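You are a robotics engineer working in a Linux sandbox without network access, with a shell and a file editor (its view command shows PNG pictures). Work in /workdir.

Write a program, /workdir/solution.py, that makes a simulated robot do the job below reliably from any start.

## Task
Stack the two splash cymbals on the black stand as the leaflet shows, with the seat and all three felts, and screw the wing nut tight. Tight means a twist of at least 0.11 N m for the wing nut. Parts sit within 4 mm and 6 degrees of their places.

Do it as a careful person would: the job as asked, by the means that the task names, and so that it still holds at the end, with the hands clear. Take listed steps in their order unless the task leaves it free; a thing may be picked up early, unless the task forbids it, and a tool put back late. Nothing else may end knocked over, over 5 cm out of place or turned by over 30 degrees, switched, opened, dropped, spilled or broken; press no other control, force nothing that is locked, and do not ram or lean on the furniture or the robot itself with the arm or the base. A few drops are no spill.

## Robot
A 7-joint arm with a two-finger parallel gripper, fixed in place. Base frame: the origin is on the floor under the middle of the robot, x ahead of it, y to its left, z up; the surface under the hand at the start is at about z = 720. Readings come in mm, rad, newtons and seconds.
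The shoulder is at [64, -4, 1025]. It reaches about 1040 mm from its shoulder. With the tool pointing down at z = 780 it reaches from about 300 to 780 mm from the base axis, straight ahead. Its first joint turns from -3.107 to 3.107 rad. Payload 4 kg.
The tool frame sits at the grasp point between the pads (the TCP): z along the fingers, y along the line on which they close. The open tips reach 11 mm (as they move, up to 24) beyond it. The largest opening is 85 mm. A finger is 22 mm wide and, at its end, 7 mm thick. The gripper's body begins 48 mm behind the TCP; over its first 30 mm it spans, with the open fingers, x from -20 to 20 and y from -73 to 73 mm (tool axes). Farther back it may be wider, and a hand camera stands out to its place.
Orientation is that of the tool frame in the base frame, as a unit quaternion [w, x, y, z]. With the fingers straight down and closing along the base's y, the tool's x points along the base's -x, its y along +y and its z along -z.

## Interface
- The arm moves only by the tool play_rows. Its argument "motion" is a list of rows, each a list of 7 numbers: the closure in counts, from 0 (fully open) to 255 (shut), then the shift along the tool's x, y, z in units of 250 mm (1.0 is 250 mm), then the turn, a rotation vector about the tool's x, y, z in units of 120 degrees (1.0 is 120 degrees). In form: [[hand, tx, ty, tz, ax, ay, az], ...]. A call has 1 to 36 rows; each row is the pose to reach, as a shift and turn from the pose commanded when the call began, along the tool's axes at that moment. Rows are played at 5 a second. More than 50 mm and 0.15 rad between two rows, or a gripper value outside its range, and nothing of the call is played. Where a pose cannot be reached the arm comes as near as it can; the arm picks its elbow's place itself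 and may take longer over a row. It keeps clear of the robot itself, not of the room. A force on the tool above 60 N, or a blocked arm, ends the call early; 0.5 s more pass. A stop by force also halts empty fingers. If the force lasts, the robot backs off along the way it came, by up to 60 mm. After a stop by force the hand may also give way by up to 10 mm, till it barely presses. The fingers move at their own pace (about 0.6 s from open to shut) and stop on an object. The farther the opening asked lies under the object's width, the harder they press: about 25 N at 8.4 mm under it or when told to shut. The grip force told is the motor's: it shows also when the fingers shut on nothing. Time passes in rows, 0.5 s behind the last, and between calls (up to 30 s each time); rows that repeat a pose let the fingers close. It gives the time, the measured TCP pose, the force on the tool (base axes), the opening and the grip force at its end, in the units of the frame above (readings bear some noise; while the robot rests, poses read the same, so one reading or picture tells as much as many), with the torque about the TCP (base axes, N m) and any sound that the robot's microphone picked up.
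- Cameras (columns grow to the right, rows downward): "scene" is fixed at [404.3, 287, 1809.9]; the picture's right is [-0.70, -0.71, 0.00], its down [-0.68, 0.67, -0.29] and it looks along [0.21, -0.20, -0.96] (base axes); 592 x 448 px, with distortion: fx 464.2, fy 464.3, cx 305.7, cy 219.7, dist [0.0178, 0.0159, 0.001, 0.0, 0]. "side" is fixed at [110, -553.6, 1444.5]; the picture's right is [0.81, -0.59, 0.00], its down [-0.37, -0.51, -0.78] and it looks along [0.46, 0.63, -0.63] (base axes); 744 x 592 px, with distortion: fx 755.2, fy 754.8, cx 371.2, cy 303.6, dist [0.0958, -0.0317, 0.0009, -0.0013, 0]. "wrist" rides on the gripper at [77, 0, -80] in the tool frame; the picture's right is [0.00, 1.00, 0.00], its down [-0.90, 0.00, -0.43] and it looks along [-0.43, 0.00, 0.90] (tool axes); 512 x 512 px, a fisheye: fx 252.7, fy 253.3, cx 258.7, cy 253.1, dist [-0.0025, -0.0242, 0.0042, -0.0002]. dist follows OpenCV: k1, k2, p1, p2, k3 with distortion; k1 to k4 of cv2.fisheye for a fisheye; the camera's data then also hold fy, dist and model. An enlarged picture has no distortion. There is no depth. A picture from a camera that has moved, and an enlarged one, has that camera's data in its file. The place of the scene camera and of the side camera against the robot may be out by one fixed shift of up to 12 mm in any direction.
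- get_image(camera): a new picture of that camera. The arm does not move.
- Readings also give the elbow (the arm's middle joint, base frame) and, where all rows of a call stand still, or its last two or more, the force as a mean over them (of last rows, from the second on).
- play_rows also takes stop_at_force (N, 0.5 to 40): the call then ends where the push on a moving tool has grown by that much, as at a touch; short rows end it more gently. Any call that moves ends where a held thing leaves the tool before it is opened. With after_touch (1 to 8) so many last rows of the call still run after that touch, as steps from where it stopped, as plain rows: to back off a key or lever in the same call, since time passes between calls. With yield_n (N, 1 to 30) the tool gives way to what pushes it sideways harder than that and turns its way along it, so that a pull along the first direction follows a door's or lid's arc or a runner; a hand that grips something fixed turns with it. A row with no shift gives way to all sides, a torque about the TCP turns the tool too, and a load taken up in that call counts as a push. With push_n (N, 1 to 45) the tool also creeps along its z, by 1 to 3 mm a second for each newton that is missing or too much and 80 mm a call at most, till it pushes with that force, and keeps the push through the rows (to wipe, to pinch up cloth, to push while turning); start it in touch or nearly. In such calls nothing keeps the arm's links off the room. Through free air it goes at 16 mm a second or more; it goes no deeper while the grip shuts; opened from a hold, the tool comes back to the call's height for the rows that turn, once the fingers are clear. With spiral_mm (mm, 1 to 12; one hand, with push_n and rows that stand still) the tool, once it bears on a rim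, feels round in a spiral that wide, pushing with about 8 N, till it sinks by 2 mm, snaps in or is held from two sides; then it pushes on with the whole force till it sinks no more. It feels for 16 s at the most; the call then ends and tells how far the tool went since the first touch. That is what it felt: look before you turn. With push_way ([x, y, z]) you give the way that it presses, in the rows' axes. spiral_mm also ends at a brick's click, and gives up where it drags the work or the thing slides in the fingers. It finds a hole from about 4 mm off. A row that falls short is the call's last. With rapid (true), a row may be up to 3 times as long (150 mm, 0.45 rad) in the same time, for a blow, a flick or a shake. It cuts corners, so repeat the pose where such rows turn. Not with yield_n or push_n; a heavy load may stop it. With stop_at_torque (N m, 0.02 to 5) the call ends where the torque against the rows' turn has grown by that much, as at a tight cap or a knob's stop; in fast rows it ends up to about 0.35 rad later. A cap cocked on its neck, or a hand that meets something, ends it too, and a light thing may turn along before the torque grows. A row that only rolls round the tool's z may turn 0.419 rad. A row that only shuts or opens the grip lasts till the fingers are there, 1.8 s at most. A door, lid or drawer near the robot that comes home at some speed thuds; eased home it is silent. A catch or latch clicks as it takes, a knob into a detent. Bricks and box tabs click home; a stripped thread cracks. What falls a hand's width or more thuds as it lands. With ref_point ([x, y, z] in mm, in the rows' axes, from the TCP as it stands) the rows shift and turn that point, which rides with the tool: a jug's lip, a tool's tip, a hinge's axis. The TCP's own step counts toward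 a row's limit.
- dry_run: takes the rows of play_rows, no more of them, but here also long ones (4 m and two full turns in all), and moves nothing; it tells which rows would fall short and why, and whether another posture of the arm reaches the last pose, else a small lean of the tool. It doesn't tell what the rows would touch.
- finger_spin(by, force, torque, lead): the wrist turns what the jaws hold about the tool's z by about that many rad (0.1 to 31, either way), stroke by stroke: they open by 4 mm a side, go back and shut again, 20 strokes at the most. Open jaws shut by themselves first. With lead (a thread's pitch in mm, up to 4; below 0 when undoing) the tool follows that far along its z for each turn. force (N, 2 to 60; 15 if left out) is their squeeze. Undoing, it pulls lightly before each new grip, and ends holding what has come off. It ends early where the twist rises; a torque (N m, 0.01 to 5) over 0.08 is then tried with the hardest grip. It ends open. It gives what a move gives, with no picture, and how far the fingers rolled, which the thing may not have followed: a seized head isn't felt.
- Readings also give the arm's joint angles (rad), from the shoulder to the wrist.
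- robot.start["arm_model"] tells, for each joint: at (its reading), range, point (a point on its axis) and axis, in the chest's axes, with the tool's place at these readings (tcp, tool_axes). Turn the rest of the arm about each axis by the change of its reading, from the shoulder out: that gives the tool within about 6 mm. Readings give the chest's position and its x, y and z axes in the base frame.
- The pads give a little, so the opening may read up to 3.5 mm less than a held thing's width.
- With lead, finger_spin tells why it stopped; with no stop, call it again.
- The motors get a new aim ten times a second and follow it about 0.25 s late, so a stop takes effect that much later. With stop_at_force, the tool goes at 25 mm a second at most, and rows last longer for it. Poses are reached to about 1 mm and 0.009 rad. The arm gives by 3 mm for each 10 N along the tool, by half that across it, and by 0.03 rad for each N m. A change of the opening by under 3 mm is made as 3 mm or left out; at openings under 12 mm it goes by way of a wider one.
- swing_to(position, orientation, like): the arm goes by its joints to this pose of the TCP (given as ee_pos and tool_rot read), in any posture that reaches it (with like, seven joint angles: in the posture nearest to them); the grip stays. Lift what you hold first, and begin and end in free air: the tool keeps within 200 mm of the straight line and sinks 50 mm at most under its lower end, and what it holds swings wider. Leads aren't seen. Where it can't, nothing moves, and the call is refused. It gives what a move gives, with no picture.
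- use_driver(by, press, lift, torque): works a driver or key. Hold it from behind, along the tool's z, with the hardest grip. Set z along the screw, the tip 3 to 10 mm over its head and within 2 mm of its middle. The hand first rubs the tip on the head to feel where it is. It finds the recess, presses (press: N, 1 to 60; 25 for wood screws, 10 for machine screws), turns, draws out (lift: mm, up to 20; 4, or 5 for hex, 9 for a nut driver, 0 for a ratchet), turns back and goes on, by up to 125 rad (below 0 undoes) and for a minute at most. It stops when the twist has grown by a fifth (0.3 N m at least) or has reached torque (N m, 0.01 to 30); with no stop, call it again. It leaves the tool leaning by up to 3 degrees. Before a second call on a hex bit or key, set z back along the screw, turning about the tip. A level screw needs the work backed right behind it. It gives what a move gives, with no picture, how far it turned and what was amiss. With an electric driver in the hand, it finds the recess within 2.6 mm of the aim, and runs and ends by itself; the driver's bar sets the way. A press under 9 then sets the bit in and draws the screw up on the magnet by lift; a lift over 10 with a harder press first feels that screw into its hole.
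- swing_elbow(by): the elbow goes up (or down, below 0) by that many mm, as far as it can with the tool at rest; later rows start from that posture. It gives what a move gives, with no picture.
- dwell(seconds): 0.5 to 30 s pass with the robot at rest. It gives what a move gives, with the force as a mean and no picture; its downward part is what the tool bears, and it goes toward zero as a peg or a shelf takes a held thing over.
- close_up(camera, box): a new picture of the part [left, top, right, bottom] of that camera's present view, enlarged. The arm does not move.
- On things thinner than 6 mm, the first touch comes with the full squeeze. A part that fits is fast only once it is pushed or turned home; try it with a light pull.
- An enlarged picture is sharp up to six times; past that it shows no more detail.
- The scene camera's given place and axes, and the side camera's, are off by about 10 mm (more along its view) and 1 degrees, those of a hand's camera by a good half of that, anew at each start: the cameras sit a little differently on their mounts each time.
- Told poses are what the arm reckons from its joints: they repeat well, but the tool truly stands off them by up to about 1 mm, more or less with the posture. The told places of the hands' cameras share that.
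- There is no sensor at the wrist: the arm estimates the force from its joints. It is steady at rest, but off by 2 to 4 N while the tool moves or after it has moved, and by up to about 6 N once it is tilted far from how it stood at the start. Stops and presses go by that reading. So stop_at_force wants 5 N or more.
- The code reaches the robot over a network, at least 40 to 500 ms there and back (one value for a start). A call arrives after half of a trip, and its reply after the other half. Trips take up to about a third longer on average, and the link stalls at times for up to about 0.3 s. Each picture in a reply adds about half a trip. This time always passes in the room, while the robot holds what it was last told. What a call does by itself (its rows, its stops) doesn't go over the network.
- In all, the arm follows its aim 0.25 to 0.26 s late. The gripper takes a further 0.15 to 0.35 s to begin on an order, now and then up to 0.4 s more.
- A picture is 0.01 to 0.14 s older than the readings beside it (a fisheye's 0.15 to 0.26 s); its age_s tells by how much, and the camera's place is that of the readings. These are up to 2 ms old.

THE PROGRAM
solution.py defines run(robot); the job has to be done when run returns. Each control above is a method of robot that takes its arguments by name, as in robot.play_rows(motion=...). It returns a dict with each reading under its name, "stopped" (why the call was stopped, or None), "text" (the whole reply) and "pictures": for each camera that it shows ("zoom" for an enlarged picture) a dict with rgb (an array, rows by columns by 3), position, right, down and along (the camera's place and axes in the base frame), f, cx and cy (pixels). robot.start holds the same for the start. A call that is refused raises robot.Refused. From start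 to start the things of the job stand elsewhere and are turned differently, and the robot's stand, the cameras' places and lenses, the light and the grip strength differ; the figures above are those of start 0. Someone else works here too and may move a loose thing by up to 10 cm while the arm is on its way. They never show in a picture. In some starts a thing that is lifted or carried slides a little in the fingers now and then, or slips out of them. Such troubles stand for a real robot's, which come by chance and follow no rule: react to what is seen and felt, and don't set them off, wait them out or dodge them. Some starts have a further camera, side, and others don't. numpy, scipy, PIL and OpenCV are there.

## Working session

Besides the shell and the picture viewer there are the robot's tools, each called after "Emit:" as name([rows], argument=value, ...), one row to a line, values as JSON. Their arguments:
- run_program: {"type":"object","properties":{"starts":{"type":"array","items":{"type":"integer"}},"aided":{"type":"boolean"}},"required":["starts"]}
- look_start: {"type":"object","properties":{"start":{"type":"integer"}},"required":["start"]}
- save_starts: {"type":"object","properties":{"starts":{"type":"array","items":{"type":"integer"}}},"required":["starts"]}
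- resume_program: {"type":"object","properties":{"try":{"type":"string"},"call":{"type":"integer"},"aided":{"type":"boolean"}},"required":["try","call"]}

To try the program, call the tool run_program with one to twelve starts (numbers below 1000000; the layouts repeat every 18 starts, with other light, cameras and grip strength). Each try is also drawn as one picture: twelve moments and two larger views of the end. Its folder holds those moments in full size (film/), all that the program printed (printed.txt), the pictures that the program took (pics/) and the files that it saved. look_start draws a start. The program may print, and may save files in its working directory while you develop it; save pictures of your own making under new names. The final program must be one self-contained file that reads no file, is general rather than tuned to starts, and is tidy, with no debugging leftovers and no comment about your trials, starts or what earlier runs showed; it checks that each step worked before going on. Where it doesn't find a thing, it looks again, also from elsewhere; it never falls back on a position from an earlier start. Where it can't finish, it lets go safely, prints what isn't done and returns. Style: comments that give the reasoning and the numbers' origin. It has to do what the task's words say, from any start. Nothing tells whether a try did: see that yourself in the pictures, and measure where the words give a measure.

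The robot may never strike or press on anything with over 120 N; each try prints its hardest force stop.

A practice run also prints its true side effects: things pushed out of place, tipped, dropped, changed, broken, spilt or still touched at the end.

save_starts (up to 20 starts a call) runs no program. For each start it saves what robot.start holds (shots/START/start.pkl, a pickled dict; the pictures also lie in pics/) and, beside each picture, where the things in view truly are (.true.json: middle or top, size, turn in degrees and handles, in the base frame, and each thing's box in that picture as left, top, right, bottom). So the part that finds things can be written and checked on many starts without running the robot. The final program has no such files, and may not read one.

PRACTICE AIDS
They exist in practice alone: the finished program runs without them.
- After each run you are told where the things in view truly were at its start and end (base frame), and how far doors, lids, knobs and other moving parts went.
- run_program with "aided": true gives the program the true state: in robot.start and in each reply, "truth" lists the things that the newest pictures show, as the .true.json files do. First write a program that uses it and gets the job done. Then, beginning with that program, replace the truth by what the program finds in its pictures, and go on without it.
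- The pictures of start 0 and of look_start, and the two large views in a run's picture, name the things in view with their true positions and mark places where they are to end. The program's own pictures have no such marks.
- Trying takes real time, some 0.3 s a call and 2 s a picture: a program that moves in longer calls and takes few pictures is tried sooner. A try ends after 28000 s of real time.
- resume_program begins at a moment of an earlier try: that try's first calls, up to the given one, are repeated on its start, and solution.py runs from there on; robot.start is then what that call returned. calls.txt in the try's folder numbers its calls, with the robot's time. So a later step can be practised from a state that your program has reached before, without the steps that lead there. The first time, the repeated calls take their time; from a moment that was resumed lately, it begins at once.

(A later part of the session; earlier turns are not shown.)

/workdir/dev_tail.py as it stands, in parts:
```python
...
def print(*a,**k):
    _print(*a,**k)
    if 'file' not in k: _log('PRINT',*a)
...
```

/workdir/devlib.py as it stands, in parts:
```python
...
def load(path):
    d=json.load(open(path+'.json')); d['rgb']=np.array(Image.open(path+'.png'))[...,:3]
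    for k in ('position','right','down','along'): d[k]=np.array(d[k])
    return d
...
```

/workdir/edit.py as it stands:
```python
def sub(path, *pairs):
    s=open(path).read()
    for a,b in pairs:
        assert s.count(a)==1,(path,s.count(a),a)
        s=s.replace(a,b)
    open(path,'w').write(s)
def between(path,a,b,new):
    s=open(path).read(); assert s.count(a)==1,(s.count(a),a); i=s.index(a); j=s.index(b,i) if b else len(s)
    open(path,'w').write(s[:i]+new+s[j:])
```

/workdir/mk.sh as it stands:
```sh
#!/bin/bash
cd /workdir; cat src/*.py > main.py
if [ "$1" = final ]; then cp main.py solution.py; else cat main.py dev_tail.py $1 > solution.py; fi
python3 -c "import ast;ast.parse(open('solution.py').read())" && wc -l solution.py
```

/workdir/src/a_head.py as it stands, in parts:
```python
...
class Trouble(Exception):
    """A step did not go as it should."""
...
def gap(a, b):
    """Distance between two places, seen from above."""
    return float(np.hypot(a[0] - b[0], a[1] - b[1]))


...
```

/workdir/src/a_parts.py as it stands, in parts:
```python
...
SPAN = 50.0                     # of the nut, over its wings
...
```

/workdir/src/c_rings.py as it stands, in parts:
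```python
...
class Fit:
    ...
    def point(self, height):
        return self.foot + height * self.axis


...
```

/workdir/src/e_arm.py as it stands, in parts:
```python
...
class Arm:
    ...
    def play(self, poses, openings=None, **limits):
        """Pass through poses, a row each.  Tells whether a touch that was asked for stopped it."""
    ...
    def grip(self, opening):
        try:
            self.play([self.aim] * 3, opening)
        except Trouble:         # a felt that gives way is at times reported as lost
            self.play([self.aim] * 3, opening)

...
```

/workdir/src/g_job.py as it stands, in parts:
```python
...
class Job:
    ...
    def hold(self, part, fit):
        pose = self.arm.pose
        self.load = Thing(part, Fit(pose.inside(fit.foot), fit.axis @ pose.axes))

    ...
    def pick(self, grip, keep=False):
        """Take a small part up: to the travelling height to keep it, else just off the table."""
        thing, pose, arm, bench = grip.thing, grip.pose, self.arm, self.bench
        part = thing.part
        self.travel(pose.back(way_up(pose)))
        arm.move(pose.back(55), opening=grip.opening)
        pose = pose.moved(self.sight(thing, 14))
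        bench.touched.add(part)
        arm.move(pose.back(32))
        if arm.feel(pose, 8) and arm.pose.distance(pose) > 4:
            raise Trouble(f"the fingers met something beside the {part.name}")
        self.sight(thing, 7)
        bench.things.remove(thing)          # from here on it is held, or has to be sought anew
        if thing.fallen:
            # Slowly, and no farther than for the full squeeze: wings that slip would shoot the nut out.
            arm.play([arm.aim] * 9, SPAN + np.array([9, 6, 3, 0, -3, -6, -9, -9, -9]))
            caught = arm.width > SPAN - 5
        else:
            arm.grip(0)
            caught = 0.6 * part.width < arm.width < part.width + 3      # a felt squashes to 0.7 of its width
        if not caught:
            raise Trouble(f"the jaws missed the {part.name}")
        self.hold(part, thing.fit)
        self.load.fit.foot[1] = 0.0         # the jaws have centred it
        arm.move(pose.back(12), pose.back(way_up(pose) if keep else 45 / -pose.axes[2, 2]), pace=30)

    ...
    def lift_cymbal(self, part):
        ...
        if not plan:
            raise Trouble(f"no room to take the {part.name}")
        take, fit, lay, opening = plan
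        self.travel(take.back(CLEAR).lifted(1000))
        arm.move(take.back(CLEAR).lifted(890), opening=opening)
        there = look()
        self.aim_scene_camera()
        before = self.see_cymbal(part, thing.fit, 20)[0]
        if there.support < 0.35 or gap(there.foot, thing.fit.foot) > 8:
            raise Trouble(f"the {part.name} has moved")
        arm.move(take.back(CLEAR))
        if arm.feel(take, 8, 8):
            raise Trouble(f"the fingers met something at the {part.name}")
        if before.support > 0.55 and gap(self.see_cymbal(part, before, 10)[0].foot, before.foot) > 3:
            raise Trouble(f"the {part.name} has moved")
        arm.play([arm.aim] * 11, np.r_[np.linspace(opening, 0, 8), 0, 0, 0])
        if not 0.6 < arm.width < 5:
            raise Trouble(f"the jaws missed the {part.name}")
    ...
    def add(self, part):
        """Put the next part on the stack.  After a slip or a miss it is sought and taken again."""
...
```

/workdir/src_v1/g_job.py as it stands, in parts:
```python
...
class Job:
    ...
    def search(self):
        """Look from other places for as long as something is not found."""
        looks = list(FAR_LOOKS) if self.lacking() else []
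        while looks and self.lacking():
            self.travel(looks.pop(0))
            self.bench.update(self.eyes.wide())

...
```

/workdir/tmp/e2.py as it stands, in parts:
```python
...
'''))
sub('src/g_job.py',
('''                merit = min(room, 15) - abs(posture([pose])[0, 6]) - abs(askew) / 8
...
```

```bash
cd /workdir && cat src/f_bench.py; cat dev_tail.py | head -150; ls runs | tail -5; ls runs/023* | head -20
```

```text
# ---------------------------------------------------------------- what stands where

@dataclass(eq=False)
class Thing:
    part: Part
    fit: Fit
    wings: float = 0.0          # the direction of an upright nut's wings

    @property
    def fallen(self):
        return self.fit.tilt > 45

    @property
    def place(self):
        """The foot; for a fallen nut, the spot of the table under its middle."""
        return at(self.fit.point(12), TABLE) if self.fallen else self.fit.foot


def cylinders(part, foot):
    return [(foot[0], foot[1], radius, foot[2] + low, foot[2] + high) for radius, low, high in part.solids]


class Bench:
    """The things on the table, as last seen."""

    MAP_STEP = 2.0
    LEAFLET_TOP = TABLE + 275.0

    def __init__(self, eyes):
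        self.eyes = eyes
        self.stand = None       # place of the rod
        self.stack = []         # the parts that are on it
        self.things = []        # the parts that are not, the cymbals on their rests included
        self.rests = {}
        self.touched = set()    # the kinds of part that the hand has been at
        self.clutter = []       # places where a close look showed no part
        self.points = grid(*WORK, self.MAP_STEP)
        self.seen = np.zeros(self.points.shape[:2], bool)
        self.bare = np.zeros_like(self.seen)
        self.to_wall = np.full(self.seen.shape, 500, np.float32)
        self.to_edge = np.full(self.seen.shape, 500, np.float32)

    def every(self, part):
        return [thing for thing in self.things if thing.part is part]

    def level(self, count=None):
        """Height of the foot of the part that follows so many on the stack; by default, of the next."""
        return TABLE + STAND.rise + sum(part.rise for part in self.stack[:count])

    def solids(self, without=None):
        found = [c for rest in self.rests.values() for c in cylinders(REST, rest)]
        found += [c for thing in self.things if thing is not without for c in cylinders(thing.part, thing.place)]
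        if self.stand is not None:
            found += cylinders(STAND, self.stand)
            found += [c for k, part in enumerate(self.stack) for c in cylinders(part, at(self.stand, self.level(k)))]
        return np.reshape(found, (-1, 5))

    def lookup(self, chart, points):
        cells = (points[..., 1::-1] - self.points[0, 0, 1::-1]) / self.MAP_STEP
        return sample(chart, cells.reshape(1, -1, 2))[0]

    def room(self, poses, body, without=None):
        """The least distance between points that ride with the tool and anything on the table."""
        points = np.concatenate([pose.outside(body) for pose in poses])
        if points[:, 2].min() < TABLE + 1:
            return -99.0
        points = points[points[:, 2] < self.LEAFLET_TOP][:32000]
        if not len(points):
            return 99.0
        least = min(99.0, float(self.lookup(self.to_wall, points).min()))
        points = points[points[:, 2] < ROD_TOP + 40]
        for x, y, radius, low, high in self.solids(without) if len(points) else ():
            beside = np.hypot(points[:, 0] - x, points[:, 1] - y) - radius
            least = min(least, np.maximum(beside, np.abs(points[:, 2] - (low + high) / 2) - (high - low) / 2).min())
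        return float(least)

    def shows(self, thing, pose):
        """Whether nothing stands between a small part and the hand camera at a pose."""
        sight_lines = np.linspace(CAMERA, pose.inside(ring_points(Fit(thing.place), 15, 12, 6)[0]), 80)
        return self.room([pose], sight_lines.reshape(-1, 3), thing) > 0

    def covered(self, view, margin):
        """Which table points the known things and the fingers hide from the hand camera."""
        cover = np.zeros(self.seen.shape, np.uint8)
        spots = [(at((x, y), z), radius) for x, y, radius, low, high in self.solids()
                 for z in np.linspace(low, high, int((high - low) / 8) + 2)]
        fingers = hand_points(self.eyes.arm.opening)
        spots += [(point, 2.0) for point in self.eyes.arm.pose.outside(fingers[fingers[:, 2] > -30])]
        for spot, radius in spots:
            scale = (view.position[2] - TABLE) / max(view.position[2] - spot[2], 20)
            cell = (view.position + scale * (spot - view.position) - self.points[0, 0]) / self.MAP_STEP
            cv2.circle(cover, (int(cell[1]), int(cell[0])), int((scale * radius + margin) / self.MAP_STEP), 1, -1)
        return cover > 0

    def update(self, view):
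        """Take in a wide picture: follow the things that have moved and add those that are new."""
        colours, inside = view.plan(self.points)
        inside &= view.project(self.points)[..., 1] < view.picture["cy"] + 0.38 * view.picture["f"]    # the hand
        bare = bare_table(colours, inside, self.MAP_STEP)
        share = cv2.blur(bare.astype(np.float32), (11, 11))
        self.things = [thing for thing in self.things
                       if self.lookup(share, view.slide(thing.fit.point(10), TABLE))[0] < 0.8]
        self.find_stand(view)
        for cymbal in CYMBALS:
            if cymbal not in self.stack:
                self.find_cymbal(view, cymbal)
        self.chart(view, bare, inside)
        self.find_felts(view)
        self.find_grey_parts(view, colours, bare, inside)

    def outlines(self, view, ring, z, count):
        scores, points = ring_scores(view, [ring], at(WORK[0], z), WORK[1], 3.0)
        return [(Fit(place), score) for place, score in peaks(scores, points, count, 15)]

    def find_stand(self, view):
        """By its dark base, or by the large cymbal once that covers it."""
        part, z = (LARGE, self.level(ORDER.index(LARGE))) if LARGE in self.stack else (STAND, TABLE)
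        guesses = [] if self.stand is None else [Fit(at(self.stand, z))]
        for fit, score in self.outlines(view, part.rings[0], z, 6):
            darker = np.mean(ring_tone(view, fit, 85, 0) - ring_tone(view, fit, 55, 12))
            if score > 0.35 and (darker > 0.2 or part is LARGE):
                guesses.append(fit)
        for guess in guesses:
            fit = find(self.eyes.close(guess.point(part.rings[0][1]), part.radius + 15), part.rings[:1], guess, 6)
            if fit.support > 0.45:
                # A place measured from close by is kept, unless the stand has clearly left it.
                if self.stand is None or gap(fit.foot, self.stand) > 9:
                    self.stand = at(fit.foot, TABLE)
                return

    def find_cymbal(self, view, part):
        for fit, score in self.outlines(view, part.rings[0], TABLE + REST.rise, 1):
            red, _, blue = ring_tone(view, fit, 0.7 * part.radius, -15)
            fit = fit_rings([view], part.rings[:1], fit, 4.0)
            on_stack = self.stand is not None and gap(fit.foot, self.stand) < STAND.radius + REST.radius
            if score > 0.55 and red - blue > 0.1 and not on_stack:
                self.things = [thing for thing in self.things if thing.part is not part] + [Thing(part, fit)]
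                self.rests[part] = at(fit.foot, TABLE)

    def chart(self, view, bare, inside):
        """What is neither bare table nor a known thing, and is large, counts as tall: the leaflet."""
        self.seen |= inside & ~self.covered(view, 10)
        self.bare |= cv2.morphologyEx(bare.astype(np.uint8), cv2.MORPH_OPEN, disc(4)) > 0
        _, labels, sizes, _ = cv2.connectedComponentsWithStats(self.bare.astype(np.uint8))
        top = np.argwhere(labels == 1 + sizes[1:, cv2.CC_STAT_AREA].argmax())[:, ::-1]
        table = np.zeros(self.seen.shape, np.uint8)
        cv2.fillConvexPoly(table, cv2.boxPoints(cv2.minAreaRect(top.astype(np.float32))).astype(np.int32), 1)
        self.to_edge = cv2.distanceTransform(table, cv2.DIST_L2, 5) * self.MAP_STEP
        for x, y, radius, _, _ in self.solids():
            self.bare |= np.hypot(self.points[..., 0] - x, self.points[..., 1] - y) < radius
        other = (self.seen & ~self.bare & (self.to_edge > 20)).astype(np.uint8)
        walls = cv2.dilate(cv2.erode(other, disc(35 / self.MAP_STEP)), disc(52 / self.MAP_STEP)) & other
        self.to_wall = np.minimum(cv2.distanceTransform(1 - walls, cv2.DIST_L2, 5), 250) * self.MAP_STEP

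    def is_open_table(self, place):
        return self.lookup(self.to_wall, place)[0] > 5 and self.lookup(self.to_edge, place)[0] > 10

    def note(self, thing):
        self.things = [old for old in self.things if old.part is not thing.part
                       or (thing.part is FELT and gap(old.fit.foot, thing.fit.foot) > 30)] + [thing]

    def find_felts(self, view):
        scores, points = ring_scores(view, FELT.rings, *WORK, 1.5)
        stacked = [view.slide(at(self.stand, self.level(k) + 12), TABLE + 12)
                   for k in range(len(self.stack) + 1) if self.stand is not None]
        for place, score in peaks(scores, points, 6, 25):
            fit = Fit(place)
            on_stack = any(gap(spot, place) < 15 for spot in stacked[1:])
            if score > 0.6 and is_red(view, fit) and self.is_open_table(place) and not on_stack:
                self.note(Thing(FELT, fit_rings([view], FELT.rings, fit)))

    def identify(self, view, part, place, search):
        """A small part near a place, or None."""
        thing = Thing(part, find(view, part.rings, Fit(place), search))
        if part is NUT:
            thing.wings, winged = find_wings(view, thing.fit)
            thing.fit.support = min(thing.fit.support, winged)      # small rings alone fit many things
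        if thing.fit.support > 0.55 and is_red(view, thing.fit) == (part is FELT):
            return thing
        if part is NUT and NUT in self.touched:
            fallen = find_fallen_nut(view, place, search)
            if fallen.support > 0.72:
                return Thing(NUT, fallen)
        return None

    def forget(self, thing):
        """Drop a thing that is not there after all, and don't take its like for it again."""
        self.things.remove(thing)
        self.clutter.append(thing.place)

    def find_grey_parts(self, view, colours, bare, inside):
        """The seat and the nut are too small for a wide picture: enlarge each unexplained speck."""
        missing = [part for part in (SEAT, NUT) if part not in self.stack and not self.every(part)]
        shade = tone(colours)
        sharp = np.linalg.norm(blur(shade, 0.7) - blur(shade, 3.0), axis=-1)
        open_table = inside & ~self.covered(view, 8) & (self.to_wall > 8) & (self.to_edge > 8)
        specks = blur(sharp * (open_table & ~bare), 5.0)
        for place, strength in peaks(specks, self.points, 8, 45):
            if not missing or strength < 0.015:
                break
            close = self.eyes.close(place, 50)
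            found = [thing for part in missing for thing in [self.identify(close, part, place, 30)]
                     if thing and not any(gap(thing.place, spot) < 8 for spot in self.clutter)]
            if found:
                best = max(found, key=lambda thing: thing.fit.support)
                self.note(best)
                missing.remove(best.part)

    def free_spot(self, near):
        """The closest place with room all round for the hand, in easy reach."""
        points = self.points[::5, ::5].reshape(-1, 3)
        space = np.minimum(self.lookup(self.to_wall, points), self.lookup(self.to_edge, points) + 30)
        for x, y, radius, _, _ in [*self.solids(), *cylinders(LARGE, self.stand)]:
            space = np.minimum(space, np.hypot(points[:, 0] - x, points[:, 1] - y) - radius)
        reach = np.linalg.norm(points[:, :2] - SHOULDER[:2], axis=1)
        cost = np.linalg.norm(points - near, axis=1) - 20 * np.minimum(space, 75)
        return points[np.where((reach > 360) & (reach < 640), cost, np.inf).argmin()]



# ================= development logging (not part of the program)
import sys as _sys, pickle as _pk, time as _tm, traceback as _tb
from PIL import Image as _Im
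np.set_printoptions(precision=1, suppress=True, linewidth=200)
_L=open('log.txt','w'); _S={'truth':{}, 'n':0, 't':0, 'last':None, 'job':None}
def _log(*a): print('%6.1f'%_S['t'],*a,file=_L,flush=True)
def _who(k=2):
    f=_sys._getframe(k); out=[]
    while f and len(out)<3:
        n=f.f_code.co_name
        if n not in('play','read','<listcomp>','w','<lambda>','_wrap','call'): out.append(n)
        f=f.f_back
    return '<'.join(out)
def _truth(rep):
    T=rep.get('truth')
    if not T: return
    seen=_S['truth']
    for t in T:
        if 'rest' in t['name']: continue
        key=(t['name'],tuple(t['centre']),t.get('tilt'))
        if key not in seen:
            seen[key]=1; _log('      TRUE',t['name'],t['centre'],'tilt',t.get('tilt'),'yaw',t.get('yaw'),t.get('foot_top_z'))
    _S['last']=T
class _Rob:
    def __init__(s,r): s._r=r; s.start=r.start; s.Refused=r.Refused; s.k=0
    def __getattr__(s,n):
        f=getattr(s._r,n)
        def call(**kw):
            s.k+=1
            try: rep=f(**kw)
            except s.Refused as e: _log('REFUSED',n,e); raise
            _S['t']=rep.get('t',_S['t'])
            if n in('get_image','close_up'):
                _S['pic']=s.k
                _log('#%d'%s.k,n,kw.get('camera'),kw.get('box',''),_who())
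            else:
                ex={k:v for k,v in kw.items() if k not in('motion','position','orientation','like')}
                _log('#%d'%s.k,_who(),len(kw.get('motion',[])),ex or '','p',rep['ee_pos'],'F',rep['contact_force'],'Tz',rep['torque'][2],'w',rep['gripper_width'],rep['gripper_force'],'q3/7',rep['joint angles'][2],rep['joint angles'][6],('STOP '+rep['stopped']) if rep['stopped'] else '')
                if any(w in rep['text'] for w in('thud','crack','click','sound','heard')) or 'spiral_mm' in kw: _log('      TEXT',rep['text'][-400:].replace('\n',' | '))
            _truth(rep)
            return rep
        return call
_find=find
def _save(view,rings,fit,tag):
    im=view.colours.astype(np.uint8).copy()
    for r,h,seen in rings:
        P,Sp=ring_points(fit,r,h,36)
        if seen!=WHOLE: P=P[(Sp*(view.position-P)).sum(1)>0]
        for u in view.project(P):
            if np.abs(u).max()<1e4: cv2.circle(im,(int(round(u[0])),int(round(u[1]))),1,(0,255,255),-1)
    _S['n']+=1; _Im.fromarray(im).save('f%03d_%s.jpg'%(_S['n'],tag),quality=85)
    _DATA.append(dict(n=_S['n'],pic=_S.get('pic'),tag=tag,rings=rings,picture={k:v for k,v in view.picture.items() if k!='rgb'},foot=fit.foot,axis=fit.axis,support=fit.support,pos=view.position,axes=view.axes,truth=_S['last'],tool=(_S['job'].arm.pose.position,_S['job'].arm.pose.axes)))
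_DATA=[]
def _name(rings):
    for p in (STAND,SEAT,FELT,NUT,LARGE,SMALL):
        if rings[0]==p.rings[0]: return p.name.split()[-1 if p is NUT else 0]
    return 'tip'
def find(view,rings,guess,search,**k):
    F=_find(view,rings,guess,search,**k); w=_who(); tag=_name(rings)
    if 'find_nut' in w: return F
    _save(view,rings,F,w.split('<')[0]+'_'+tag); _DATA[-1].update(guess=(guess.foot,guess.axis),search=search,k=k)
    _log('   FIND f%03d'%_S['n'],w,tag,F.foot,'d',F.foot-guess.foot,'tilt %.1f sup %.2f'%(F.tilt,F.support)); return F
_ffn=find_fallen_nut
def find_fallen_nut(view,place,search):
    F=_ffn(view,place,search); _save(view,NUT.rings+((11,0,WHOLE),),F,'fallen'); _DATA[-1].update(guess=(place,UP),search=search)
    _log('   FALLEN f%03d'%_S['n'],_who(),F.point(12),'dir %.0f tilt %.0f sup %.2f'%(bearing(F.axis),F.tilt,F.support)); return F
def _wrap(cls,name,show):
    f=getattr(cls,name)
    def w(self,*a,**k):
        t0=_tm.process_time(); r=f(self,*a,**k); show(self,a,r,_tm.process_time()-t0); return r
    setattr(cls,name,w)
_wrap(Bench,'update',lambda s,a,r,dt:_log('   BENCH',s.stand,[(t.part.name.split()[0],t.place[:2].round().tolist(),'FALLEN' if t.fallen else t.wings) for t in s.things],'cpu %.1f'%dt))
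_pg=plan_grip
def plan_grip(b,t):
    r=_pg(b,t); _log('   GRIP',t.part.name,t.fit.foot,r and (r.lean,round(r.room),posture([r.pose])[0])); return r
_wrap(Job,'plan_cymbal',lambda s,a,r,dt:_log('   CYMBAL',r and (bearing(r[0].axes[:,2]),bearing(r[2].axes[:,2]),r[3],posture([r[0],r[2]]).tolist()),'cpu %.1f'%dt))
_wrap(Job,'see_held_cymbal',lambda s,a,r,dt:_log('   HELD',s.held().foot,'tilt %.1f'%s.held().tilt,'rod',s.bench.stand[:2]))
_wrap(Job,'plan_yaw',lambda s,a,r,dt:r is not None and _log('   PLAN_YAW',a,r,'cpu %.1f'%dt))
_wrap(Job,'is_on',lambda s,a,r,dt:_log('   IS_ON',a[0].name,r))
def _fn(s,a,r,dt): _log('   NUT',r and (r.fit.foot,round(r.fit.support,2),r.wings))
_wrap(Job,'find_nut',_fn)
_init=Job.__init__
def _ji(s,r): _S['job']=s; _init(s,r)
Job.__init__=_ji
_print=print
def print(*a,**k):
    _print(*a,**k)
    if 'file' not in k: _log('PRINT',*a)
_run=run
def run(robot):
    try: _run(_Rob(robot))
    except BaseException:
        _log(_tb.format_exc()); _print(_tb.format_exc()[-600:])
    finally:
        j=_S['job']; _log('MOUNT',j.eyes.mount); _pk.dump((_DATA,j.eyes.mount),open('data.pkl','wb'))
        b=j.bench; _Im.fromarray(np.stack([b.bare*120,(b.to_wall<1)*255,(b.to_edge>0)*90+b.seen*90],-1).astype(np.uint8)).save('map.png')
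023_start77
023_start78
023_start79
023_start80
023_start81
runs/023_start70:
calls.txt
data.pkl
f001_find_stand_stand.jpg
f002_identify_seat.jpg
f003_identify_nut.jpg
f004_identify_seat.jpg
f005_identify_nut.jpg
f006_identify_nut.jpg
f007_identify_nut.jpg
f008_identify_nut.jpg
f009_identify_nut.jpg
f010_identify_nut.jpg
f011_identify_nut.jpg
f012_find_stand_stand.jpg
f013_identify_seat.jpg
f014_identify_nut.jpg
f015_identify_nut.jpg
f016_identify_nut.jpg
f017_identify_nut.jpg
```

```bash
cd /workdir && for s in 70 76; do echo == $s; n=$(grep -n "jaws missed" runs/023_start$s/log.txt | head -1 | cut -d: -f1); sed -n "$((n-22)),${n}p" runs/023_start$s/log.txt | grep -v close_up | cut -c1-230; done
```

```text
== 70
 307.7    FALLEN f151 identify<find_grey_parts<update [1000.9  178.8  731. ] dir -77 tilt 96 sup 0.47
 307.7    FIND f152 identify<find_grey_parts<update nut [ 730.5 -150.5  720. ] d [ 6.5 13.5  0. ] tilt 0.0 sup 0.44
 307.7    FALLEN f153 identify<find_grey_parts<update [ 753.  -155.7  731. ] dir -83 tilt 133 sup 0.83
 307.7    BENCH [614.6  37.4 720. ] [('wing', [753.0, -156.0], 'FALLEN')] cpu 7.5
 307.7 #211 get_image wrist  wide<overlook<survey
 307.7    FIND f154 find_stand<update<overlook large [615.4  36.3 825.7] d [ 0.8 -1.1  0. ] tilt 0.0 sup 0.94
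 307.7    BENCH [614.6  37.4 720. ] [('wing', [753.0, -156.0], 'FALLEN')] cpu 0.4
 307.7    GRIP wing nut [ 751.9 -147.   739.2] (15, 22, array([-0.2,  1.1,  0. ,  1.1, -0. ,  0.7,  0.1]))
 320.4 #213 swing<<genexpr><travel 0  p [698.7, -149.2, 935.8] F [3.4, -1.4, -0.5] Tz 0.16 w 85.0 0.1 q3/7 0.024 0.094 
 322.1 #214 move<pick<take 5  p [735.7, -155.4, 796.8] F [0.9, 0.6, -1.0] Tz 0.02 w 66.5 0.0 q3/7 0.031 0.087 
 322.1    FIND f155 identify<sight<pick nut [ 738.8 -156.7  720. ] d [-14.2  -1.    0. ] tilt 0.0 sup 0.40
 322.1    FALLEN f156 identify<sight<pick [ 752.4 -155.   731. ] dir -86 tilt 133 sup 0.85
 324.1 #216 move<pick<take 2  p [739.9, -155.4, 773.9] F [1.8, -0.7, -1.1] Tz 0.08 w 66.5 0.0 q3/7 0.03 0.087 
 326.2 #217 feel<pick<take 7 {'stop_at_force': 8} p [747.7, -157.6, 743.4] F [1.6, -0.2, -0.9] Tz 0.18 w 66.5 0.1 q3/7 0.03 0.089 
 326.2    FIND f157 identify<sight<pick nut [ 753.5 -154.1  720. ] d [1.1 0.8 0. ] tilt 0.0 sup 0.47
 326.2    FALLEN f158 identify<sight<pick [ 751.9 -154.3  731. ] dir -88 tilt 134 sup 0.85
 330.0 #219 pick<take<add 9  p [749.1, -157.5, 744.6] F [1.1, 0.5, 1.7] Tz 0.13 w 41.3 0.4 q3/7 0.026 0.093 
 330.0       TRUE wing nut [753.0, -155.0, 730.0] tilt 133 yaw -176.0 [714.0, 747.0]
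 330.0 PRINT With the wing nut: the jaws missed the wing nut.  Looking again.
== 76
 396.3    FIND f119 find_stand<update<overlook large [681.9  -6.  825.7] d [1.4 3.3 0. ] tilt 0.0 sup 0.98
 396.3    FIND f120 identify<find_grey_parts<update nut [657.5 110.9 720. ] d [-10.5  -9.1   0. ] tilt 0.0 sup 0.27
 396.3    FALLEN f121 identify<find_grey_parts<update [662.4 128.6 731. ] dir -160 tilt 86 sup 0.89
 396.3    BENCH [680.4  -9.3 720. ] [('wing', [662.0, 129.0], 'FALLEN')] cpu 1.5
 396.3 #229 get_image wrist  wide<overlook<survey
 396.3    FIND f122 find_stand<update<overlook large [681.8  -6.  825.7] d [1.3 3.3 0. ] tilt 0.0 sup 0.98
 396.3    BENCH [680.4  -9.3 720. ] [('wing', [662.0, 129.0], 'FALLEN')] cpu 0.4
 396.3    GRIP wing nut [673.6 132.7 730.1] (0, 8, array([ 0.2,  1. ,  0. ,  1.2, -0. ,  0.9,  1.5]))
 405.1 #231 swing<<genexpr><travel 0  p [658.8, 127.5, 935.8] F [-0.9, -0.3, 1.6] Tz 0.25 w 85.0 0.0 q3/7 -0.009 1.534 
 406.9 #232 move<pick<take 5  p [657.9, 126.2, 796.3] F [-0.1, -0.5, 0.8] Tz 0.16 w 66.3 0.0 q3/7 0.002 1.531 
 406.9    FIND f123 identify<sight<pick nut [662.5 139.9 720. ] d [ 0.1 11.3  0. ] tilt 0.0 sup 0.46
 406.9    FALLEN f124 identify<sight<pick [665.1 127.8 731. ] dir -160 tilt 87 sup 0.84
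 409.1 #234 move<pick<take 2  p [660.9, 125.4, 773.3] F [0.5, -1.0, 0.5] Tz 0.18 w 66.3 0.1 q3/7 -0.005 1.538 
 411.2 #235 feel<pick<take 7 {'stop_at_force': 8} p [661.1, 125.4, 741.2] F [-0.8, -0.6, 0.8] Tz 0.11 w 66.3 0.1 q3/7 -0.009 1.534 
 411.2    FIND f125 identify<sight<pick nut [663.8 132.4 720. ] d [-1.3  4.6  0. ] tilt 0.0 sup 0.50
 411.2    FALLEN f126 identify<sight<pick [665.3 127.3 731. ] dir -159 tilt 88 sup 0.79
 415.0 #237 pick<take<add 9  p [661.4, 125.4, 742.5] F [-0.7, -0.8, 2.2] Tz 0.16 w 41.7 0.4 q3/7 -0.009 1.534 
 415.0 PRINT With the wing nut: the jaws missed the wing nut.  Looking again.
```

```bash
cd /workdir && cat > tmp/dl.py <<'E'
import glob,re,numpy as np
out=[]
for d in sorted(glob.glob('runs/02[123]_start*')):
    L=[l for l in open(d+'/log.txt') if 'FIND' in l and 'look<lift_cymbal' in l]
    for a,b in zip(L[::2],L[1::2]):
        m=re.search(r' (large|small) \[(.*?)\] d \[(.*?)\] tilt (\S+) sup (\S+)',b)
        dd=np.array(m.group(3).split(),float)
        out.append((round(float(np.hypot(*dd[:2])),1),d[5:],m.group(1),m.group(5)))
out.sort(reverse=True)
seen=set()
for o in out:
    if (o[1],o[2]) in seen: continue
    seen.add((o[1],o[2])); 
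    if len(seen)<16: print(o)
print(len(seen), np.percentile([o[0] for o in out],[50,90]), min(float(o[3]) for o in out))
E
python3 tmp/dl.py; grep -h "has moved\|no longer where" runs/02[123]_start*/log.txt | sed 's/.*PRINT//' | sort | uniq -c; cat src/c_rings.py | sed -n 1,140p
```

```text
(12.0, '023_start71', 'large', '0.82')
(8.6, '023_start74', 'large', '0.82')
(7.8, '021_start51', 'large', '0.75')
(7.6, '023_start77', 'large', '0.83')
(7.6, '021_start55', 'large', '0.67')
(7.6, '021_start41', 'small', '0.77')
(6.1, '023_start76', 'large', '0.83')
(5.9, '023_start79', 'large', '0.84')
(5.8, '021_start43', 'large', '0.82')
(5.7, '021_start56', 'large', '0.90')
(5.4, '022_start58', 'large', '0.81')
(5.4, '021_start55', 'small', '0.75')
(5.2, '023_start79', 'small', '0.81')
(5.2, '021_start42', 'large', '0.83')
(4.9, '021_start53', 'large', '0.88')
69 [ 4.   10.35] 0.47
      7  With the felt: the felt is no longer where it was.  Looking again.
     15  With the large cymbal: the large cymbal has moved.  Looking again.
      2  With the seat: the seat is no longer where it was.  Looking again.
      1  With the wing nut: the wing nut is no longer where it was.  Looking again.

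# ---------------------------------------------------------------- fitting circular edges

def tone(colours):
    """Compressed colours, so that edges in shade count as much as lit ones."""
    return np.log(colours + 30.0)


def edge_directions(colours, step=1.0):
    """Per pixel (cos, sin) of twice the edge's angle, fading out for faint edges.  A step is the
    size of the finest detail that counts, in pixels."""
    image = blur(tone(colours), 0.8 * step)
    gx = cv2.Sobel(image, cv2.CV_32F, 0, 1, scale=step / 8)
    gy = cv2.Sobel(image, cv2.CV_32F, 1, 0, scale=step / 8)
    xx, yy, xy = (gx * gx).sum(-1), (gy * gy).sum(-1), (gx * gy).sum(-1)
    total = xx + yy + 0.05 ** 2          # 5 % per step lies well above the grain
    return (xx - yy) / total, 2 * xy / total


def ring_scores(view, rings, centre, half, step, axis=UP):
    """For each place of a grid square to a part's axis, how well the part there explains the picture."""
    whole = [(r, h) for r, h, seen in rings if seen == WHOLE and r > 2.5 * step]
    total = 0.0
    for radius, height in whole:
        pad = int(radius / step) + 3
        points = grid(centre + height * axis, np.add(half, pad * step), step, axis)
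        colours, inside = view.plan(points)
        x, y = np.mgrid[-pad:pad + 1, -pad:pad + 1]
        band = np.exp(-(np.hypot(x, y) - radius / step) ** 2)
        twice = 2 * np.arctan2(y, x)
        for field, wave in zip(edge_directions(colours), (np.cos(twice), np.sin(twice))):
            kernel = (band * wave / band.sum()).astype(np.float32)
            total = total + cv2.filter2D(field * inside, -1, kernel)[pad:-pad, pad:-pad]
    return total / len(whole), grid(centre, half, step, axis)


def peaks(scores, points, count, apart):
    """The best places of a score map, at least so far apart, with their scores."""
    scores = scores.copy()
    for _ in range(count):
        best = np.unravel_index(np.argmax(scores), scores.shape)
        yield points[best], float(scores[best])
        scores[np.linalg.norm(points - points[best], axis=-1) < apart] = -np.inf


class Fit:
    """Where a part is: the middle of its foot, its axis, and the share of its edges seen there.
    That support is 0.6 to 0.95 for a part in plain view, and up to 0.35 where there is none."""

    def __init__(self, foot, axis=UP, support=0.0):
        self.foot, self.axis, self.support = np.array(foot, float), np.array(axis, float), support

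    @property
    def tilt(self):
        return float(np.degrees(np.arccos(np.clip(self.axis[2], -1, 1))))

    def point(self, height):
        return self.foot + height * self.axis


def ring_points(fit, radius, height, count=72):
    """Points round a ring of a part, and the outward directions there."""
    first = unit(np.cross(np.eye(3)[np.abs(fit.axis).argmin()], fit.axis))
    turn = np.linspace(0, 2 * np.pi, count, endpoint=False)[:, None]
    spokes = np.cos(turn) * first + np.sin(turn) * np.cross(fit.axis, first)
    return fit.point(height) + radius * spokes, spokes


def ring_offsets(view, ring, fit, reach):
    """Look across one ring for its edge.  Per point: how it moves with the part's pose, how far
    off the edge is (both in mm across the line of sight), how clear it is, and a pixel's size."""
    radius, height, seen = ring
    points, spokes = ring_points(fit, radius, height, 72 if radius < 30 else 144)
    facing = (spokes * unit(view.position - points)).sum(1)
    pixels = view.project(points)
    keep = view.holds(pixels, 4) & ((seen == WHOLE) | (facing > 0.05))
    if keep.sum() < 3:
        return None
    points, spokes, pixels = points[keep], spokes[keep], pixels[keep]
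    shifts = np.stack([view.project(points + e) - pixels for e in np.eye(3)], -1)
    along = unit(np.einsum("nij,nj->ni", shifts, np.cross(fit.axis, spokes)))
    normal = along[:, ::-1] * (1, -1)
    pixel = np.sqrt(2 / (shifts ** 2).sum((1, 2)))

    reach = max(reach, 2.0 * pixel.mean())
    step = max(0.6 * pixel.mean(), reach / 16)
    offsets = np.arange(-reach - 2 * step, reach + 2.5 * step, step)
    lines = pixels[:, None] + offsets[None, :, None] * (normal / pixel[:, None])[:, None]
    profile = cv2.GaussianBlur(tone(sample(view.colours, lines)), (5, 1), 1.0)
    slope = np.linalg.norm(np.gradient(profile, axis=1), axis=-1)
    crest = np.zeros_like(slope, bool)
    crest[:, 1:-1] = (slope[:, 1:-1] >= slope[:, :-2]) & (slope[:, 1:-1] > slope[:, 2:])
    # Of several edges on a line, a clear one near the expected place is the right one.
    merit = crest * np.sqrt(slope) * np.exp(-0.5 * (offsets / (0.6 * reach)) ** 2)
    rows, best = np.arange(len(points)), np.clip(merit.argmax(1), 1, len(offsets) - 2)
    before, top, after = (slope[rows, best + k] for k in (-1, 0, 1))
    found = offsets[best] + step * np.clip(
        0.5 * (before - after) / np.minimum(before - 2 * top + after, -1e-9), -1, 1)
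    clear = crest[rows, best] * top ** 2 / (top ** 2 + 0.03 ** 2)       # the grain gives slopes of about 0.015

    moves = np.einsum("ni,nij->nj", normal, shifts) * pixel[:, None]
    lever = np.cross(points - fit.foot, moves)
    return np.column_stack([moves, lever[:, 1], -lever[:, 0]]), found, clear, pixel


def fit_rings(views, rings, start, reach=2.0, sideways=50.0, height=0.01, tilt=0.01):
    """Refine a part's pose; sideways, height and tilt say how far it may be off the start's."""
    fit = Fit(start.foot, start.axis)
    prior = 1 / np.array([sideways, sideways, height, np.radians(tilt), np.radians(tilt)])
    for width in (reach, reach, reach / 2, reach / 2, 0.7, 0.7):
        parts = [ring_offsets(view, ring, fit, width) for view in views for ring in rings]
        parts = [p for p in parts if p]
        if not parts:
            return Fit(start.foot, start.axis)
        jacobian, found, clear, pixel = (np.concatenate(p) for p in zip(*parts))
        tolerance = np.maximum(0.3, 0.5 * pixel)
        so_far = np.r_[fit.foot - start.foot, (fit.axis - start.axis)[:2]]
        change = np.zeros(5)
        for scale in (max(width, 1.0) / 0.3, max(width, 1.0) / 0.6, 1.5, 1, 1):
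            misfit = (found - jacobian @ change) / tolerance
            weight = clear / (1 + (misfit / scale) ** 2) ** 2 / (4 * tolerance) ** 2
            change = np.linalg.solve(jacobian.T * weight @ jacobian + np.diag(prior ** 2),
                                     jacobian.T * weight @ found - prior ** 2 * so_far)
        support = float(np.mean(clear * (np.abs(misfit) < 1.3)))
        fit = Fit(fit.foot + change[:3], unit(fit.axis + [*change[3:], 0]), support)
    return fit


def find(view, rings, guess, search, tilt=0.01, height=None):
    """The best fit of a part that stands about as guessed, within a search distance.

    The camera's errors change a part's apparent size by up to 3 %.  So unless the height itself
    is asked for, the distance is left free, and the fit then slid to the guess's height."""
    step = min(2.0, min(radius for radius, _, _ in rings) / 6)
    scores, points = ring_scores(view, rings, guess.foot, search, step, guess.axis)
    freedom = height or 0.03 * np.linalg.norm(view.position - guess.foot)
    fits = [fit_rings([view], rings, Fit(place, guess.axis), max(1.0, 1.5 * step, 0.04 * rings[0][0]),
                      height=freedom, tilt=tilt) for place, _ in peaks(scores, points, 3, 4 * step)]
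    best = max(fits, key=lambda fit: fit.support)
    return best if height else Fit(view.slide(best.foot, guess.foot[2]), best.axis, best.support)
```

```bash
cd /workdir && cat > tmp/e1.py <<'E'
import sys; sys.path.insert(0,'.')
from edit import sub
sub('src/g_job.py',
("""            arm.play([arm.aim] * 9, SPAN + np.array([9, 6, 3, 0, -3, -6, -9, -9, -9]))
            caught = arm.width > SPAN - 5
        else:
            arm.grip(0)
            caught = 0.6 * part.width < arm.width < part.width + 3      # a felt squashes to 0.7 of its width
        if not caught:
            raise Trouble(f"the jaws missed the {part.name}")
        self.hold(part, thing.fit)
        self.load.fit.foot[1] = 0.0         # the jaws have centred it
""",
"""            arm.play([arm.aim] * 9, SPAN + np.array([9, 6, 3, 0, -3, -6, -9, -9, -9]))
        if not thing.fallen or arm.width < SPAN - 7:
            arm.grip(0)
        widest = SPAN + 5 if thing.fallen else part.width + 3
        if not 0.6 * part.width < arm.width < widest:       # a felt squashes to 0.7 of its width
            raise Trouble(f"the jaws missed the {part.name}")
        self.hold(part, thing.fit)
        self.load.fit.foot[1] -= self.load.fit.point(12)[1]     # the jaws have centred it
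"""),
("""        if there.support < 0.35 or gap(there.foot, thing.fit.foot) > 8:
""",
"""        if there.support < 0.35 or gap(there.foot, thing.fit.foot) > 18:    # so flat a view errs by up to 12 mm
"""))
E
python3 tmp/e1.py && ./mk.sh
```

```text
1716 solution.py
```

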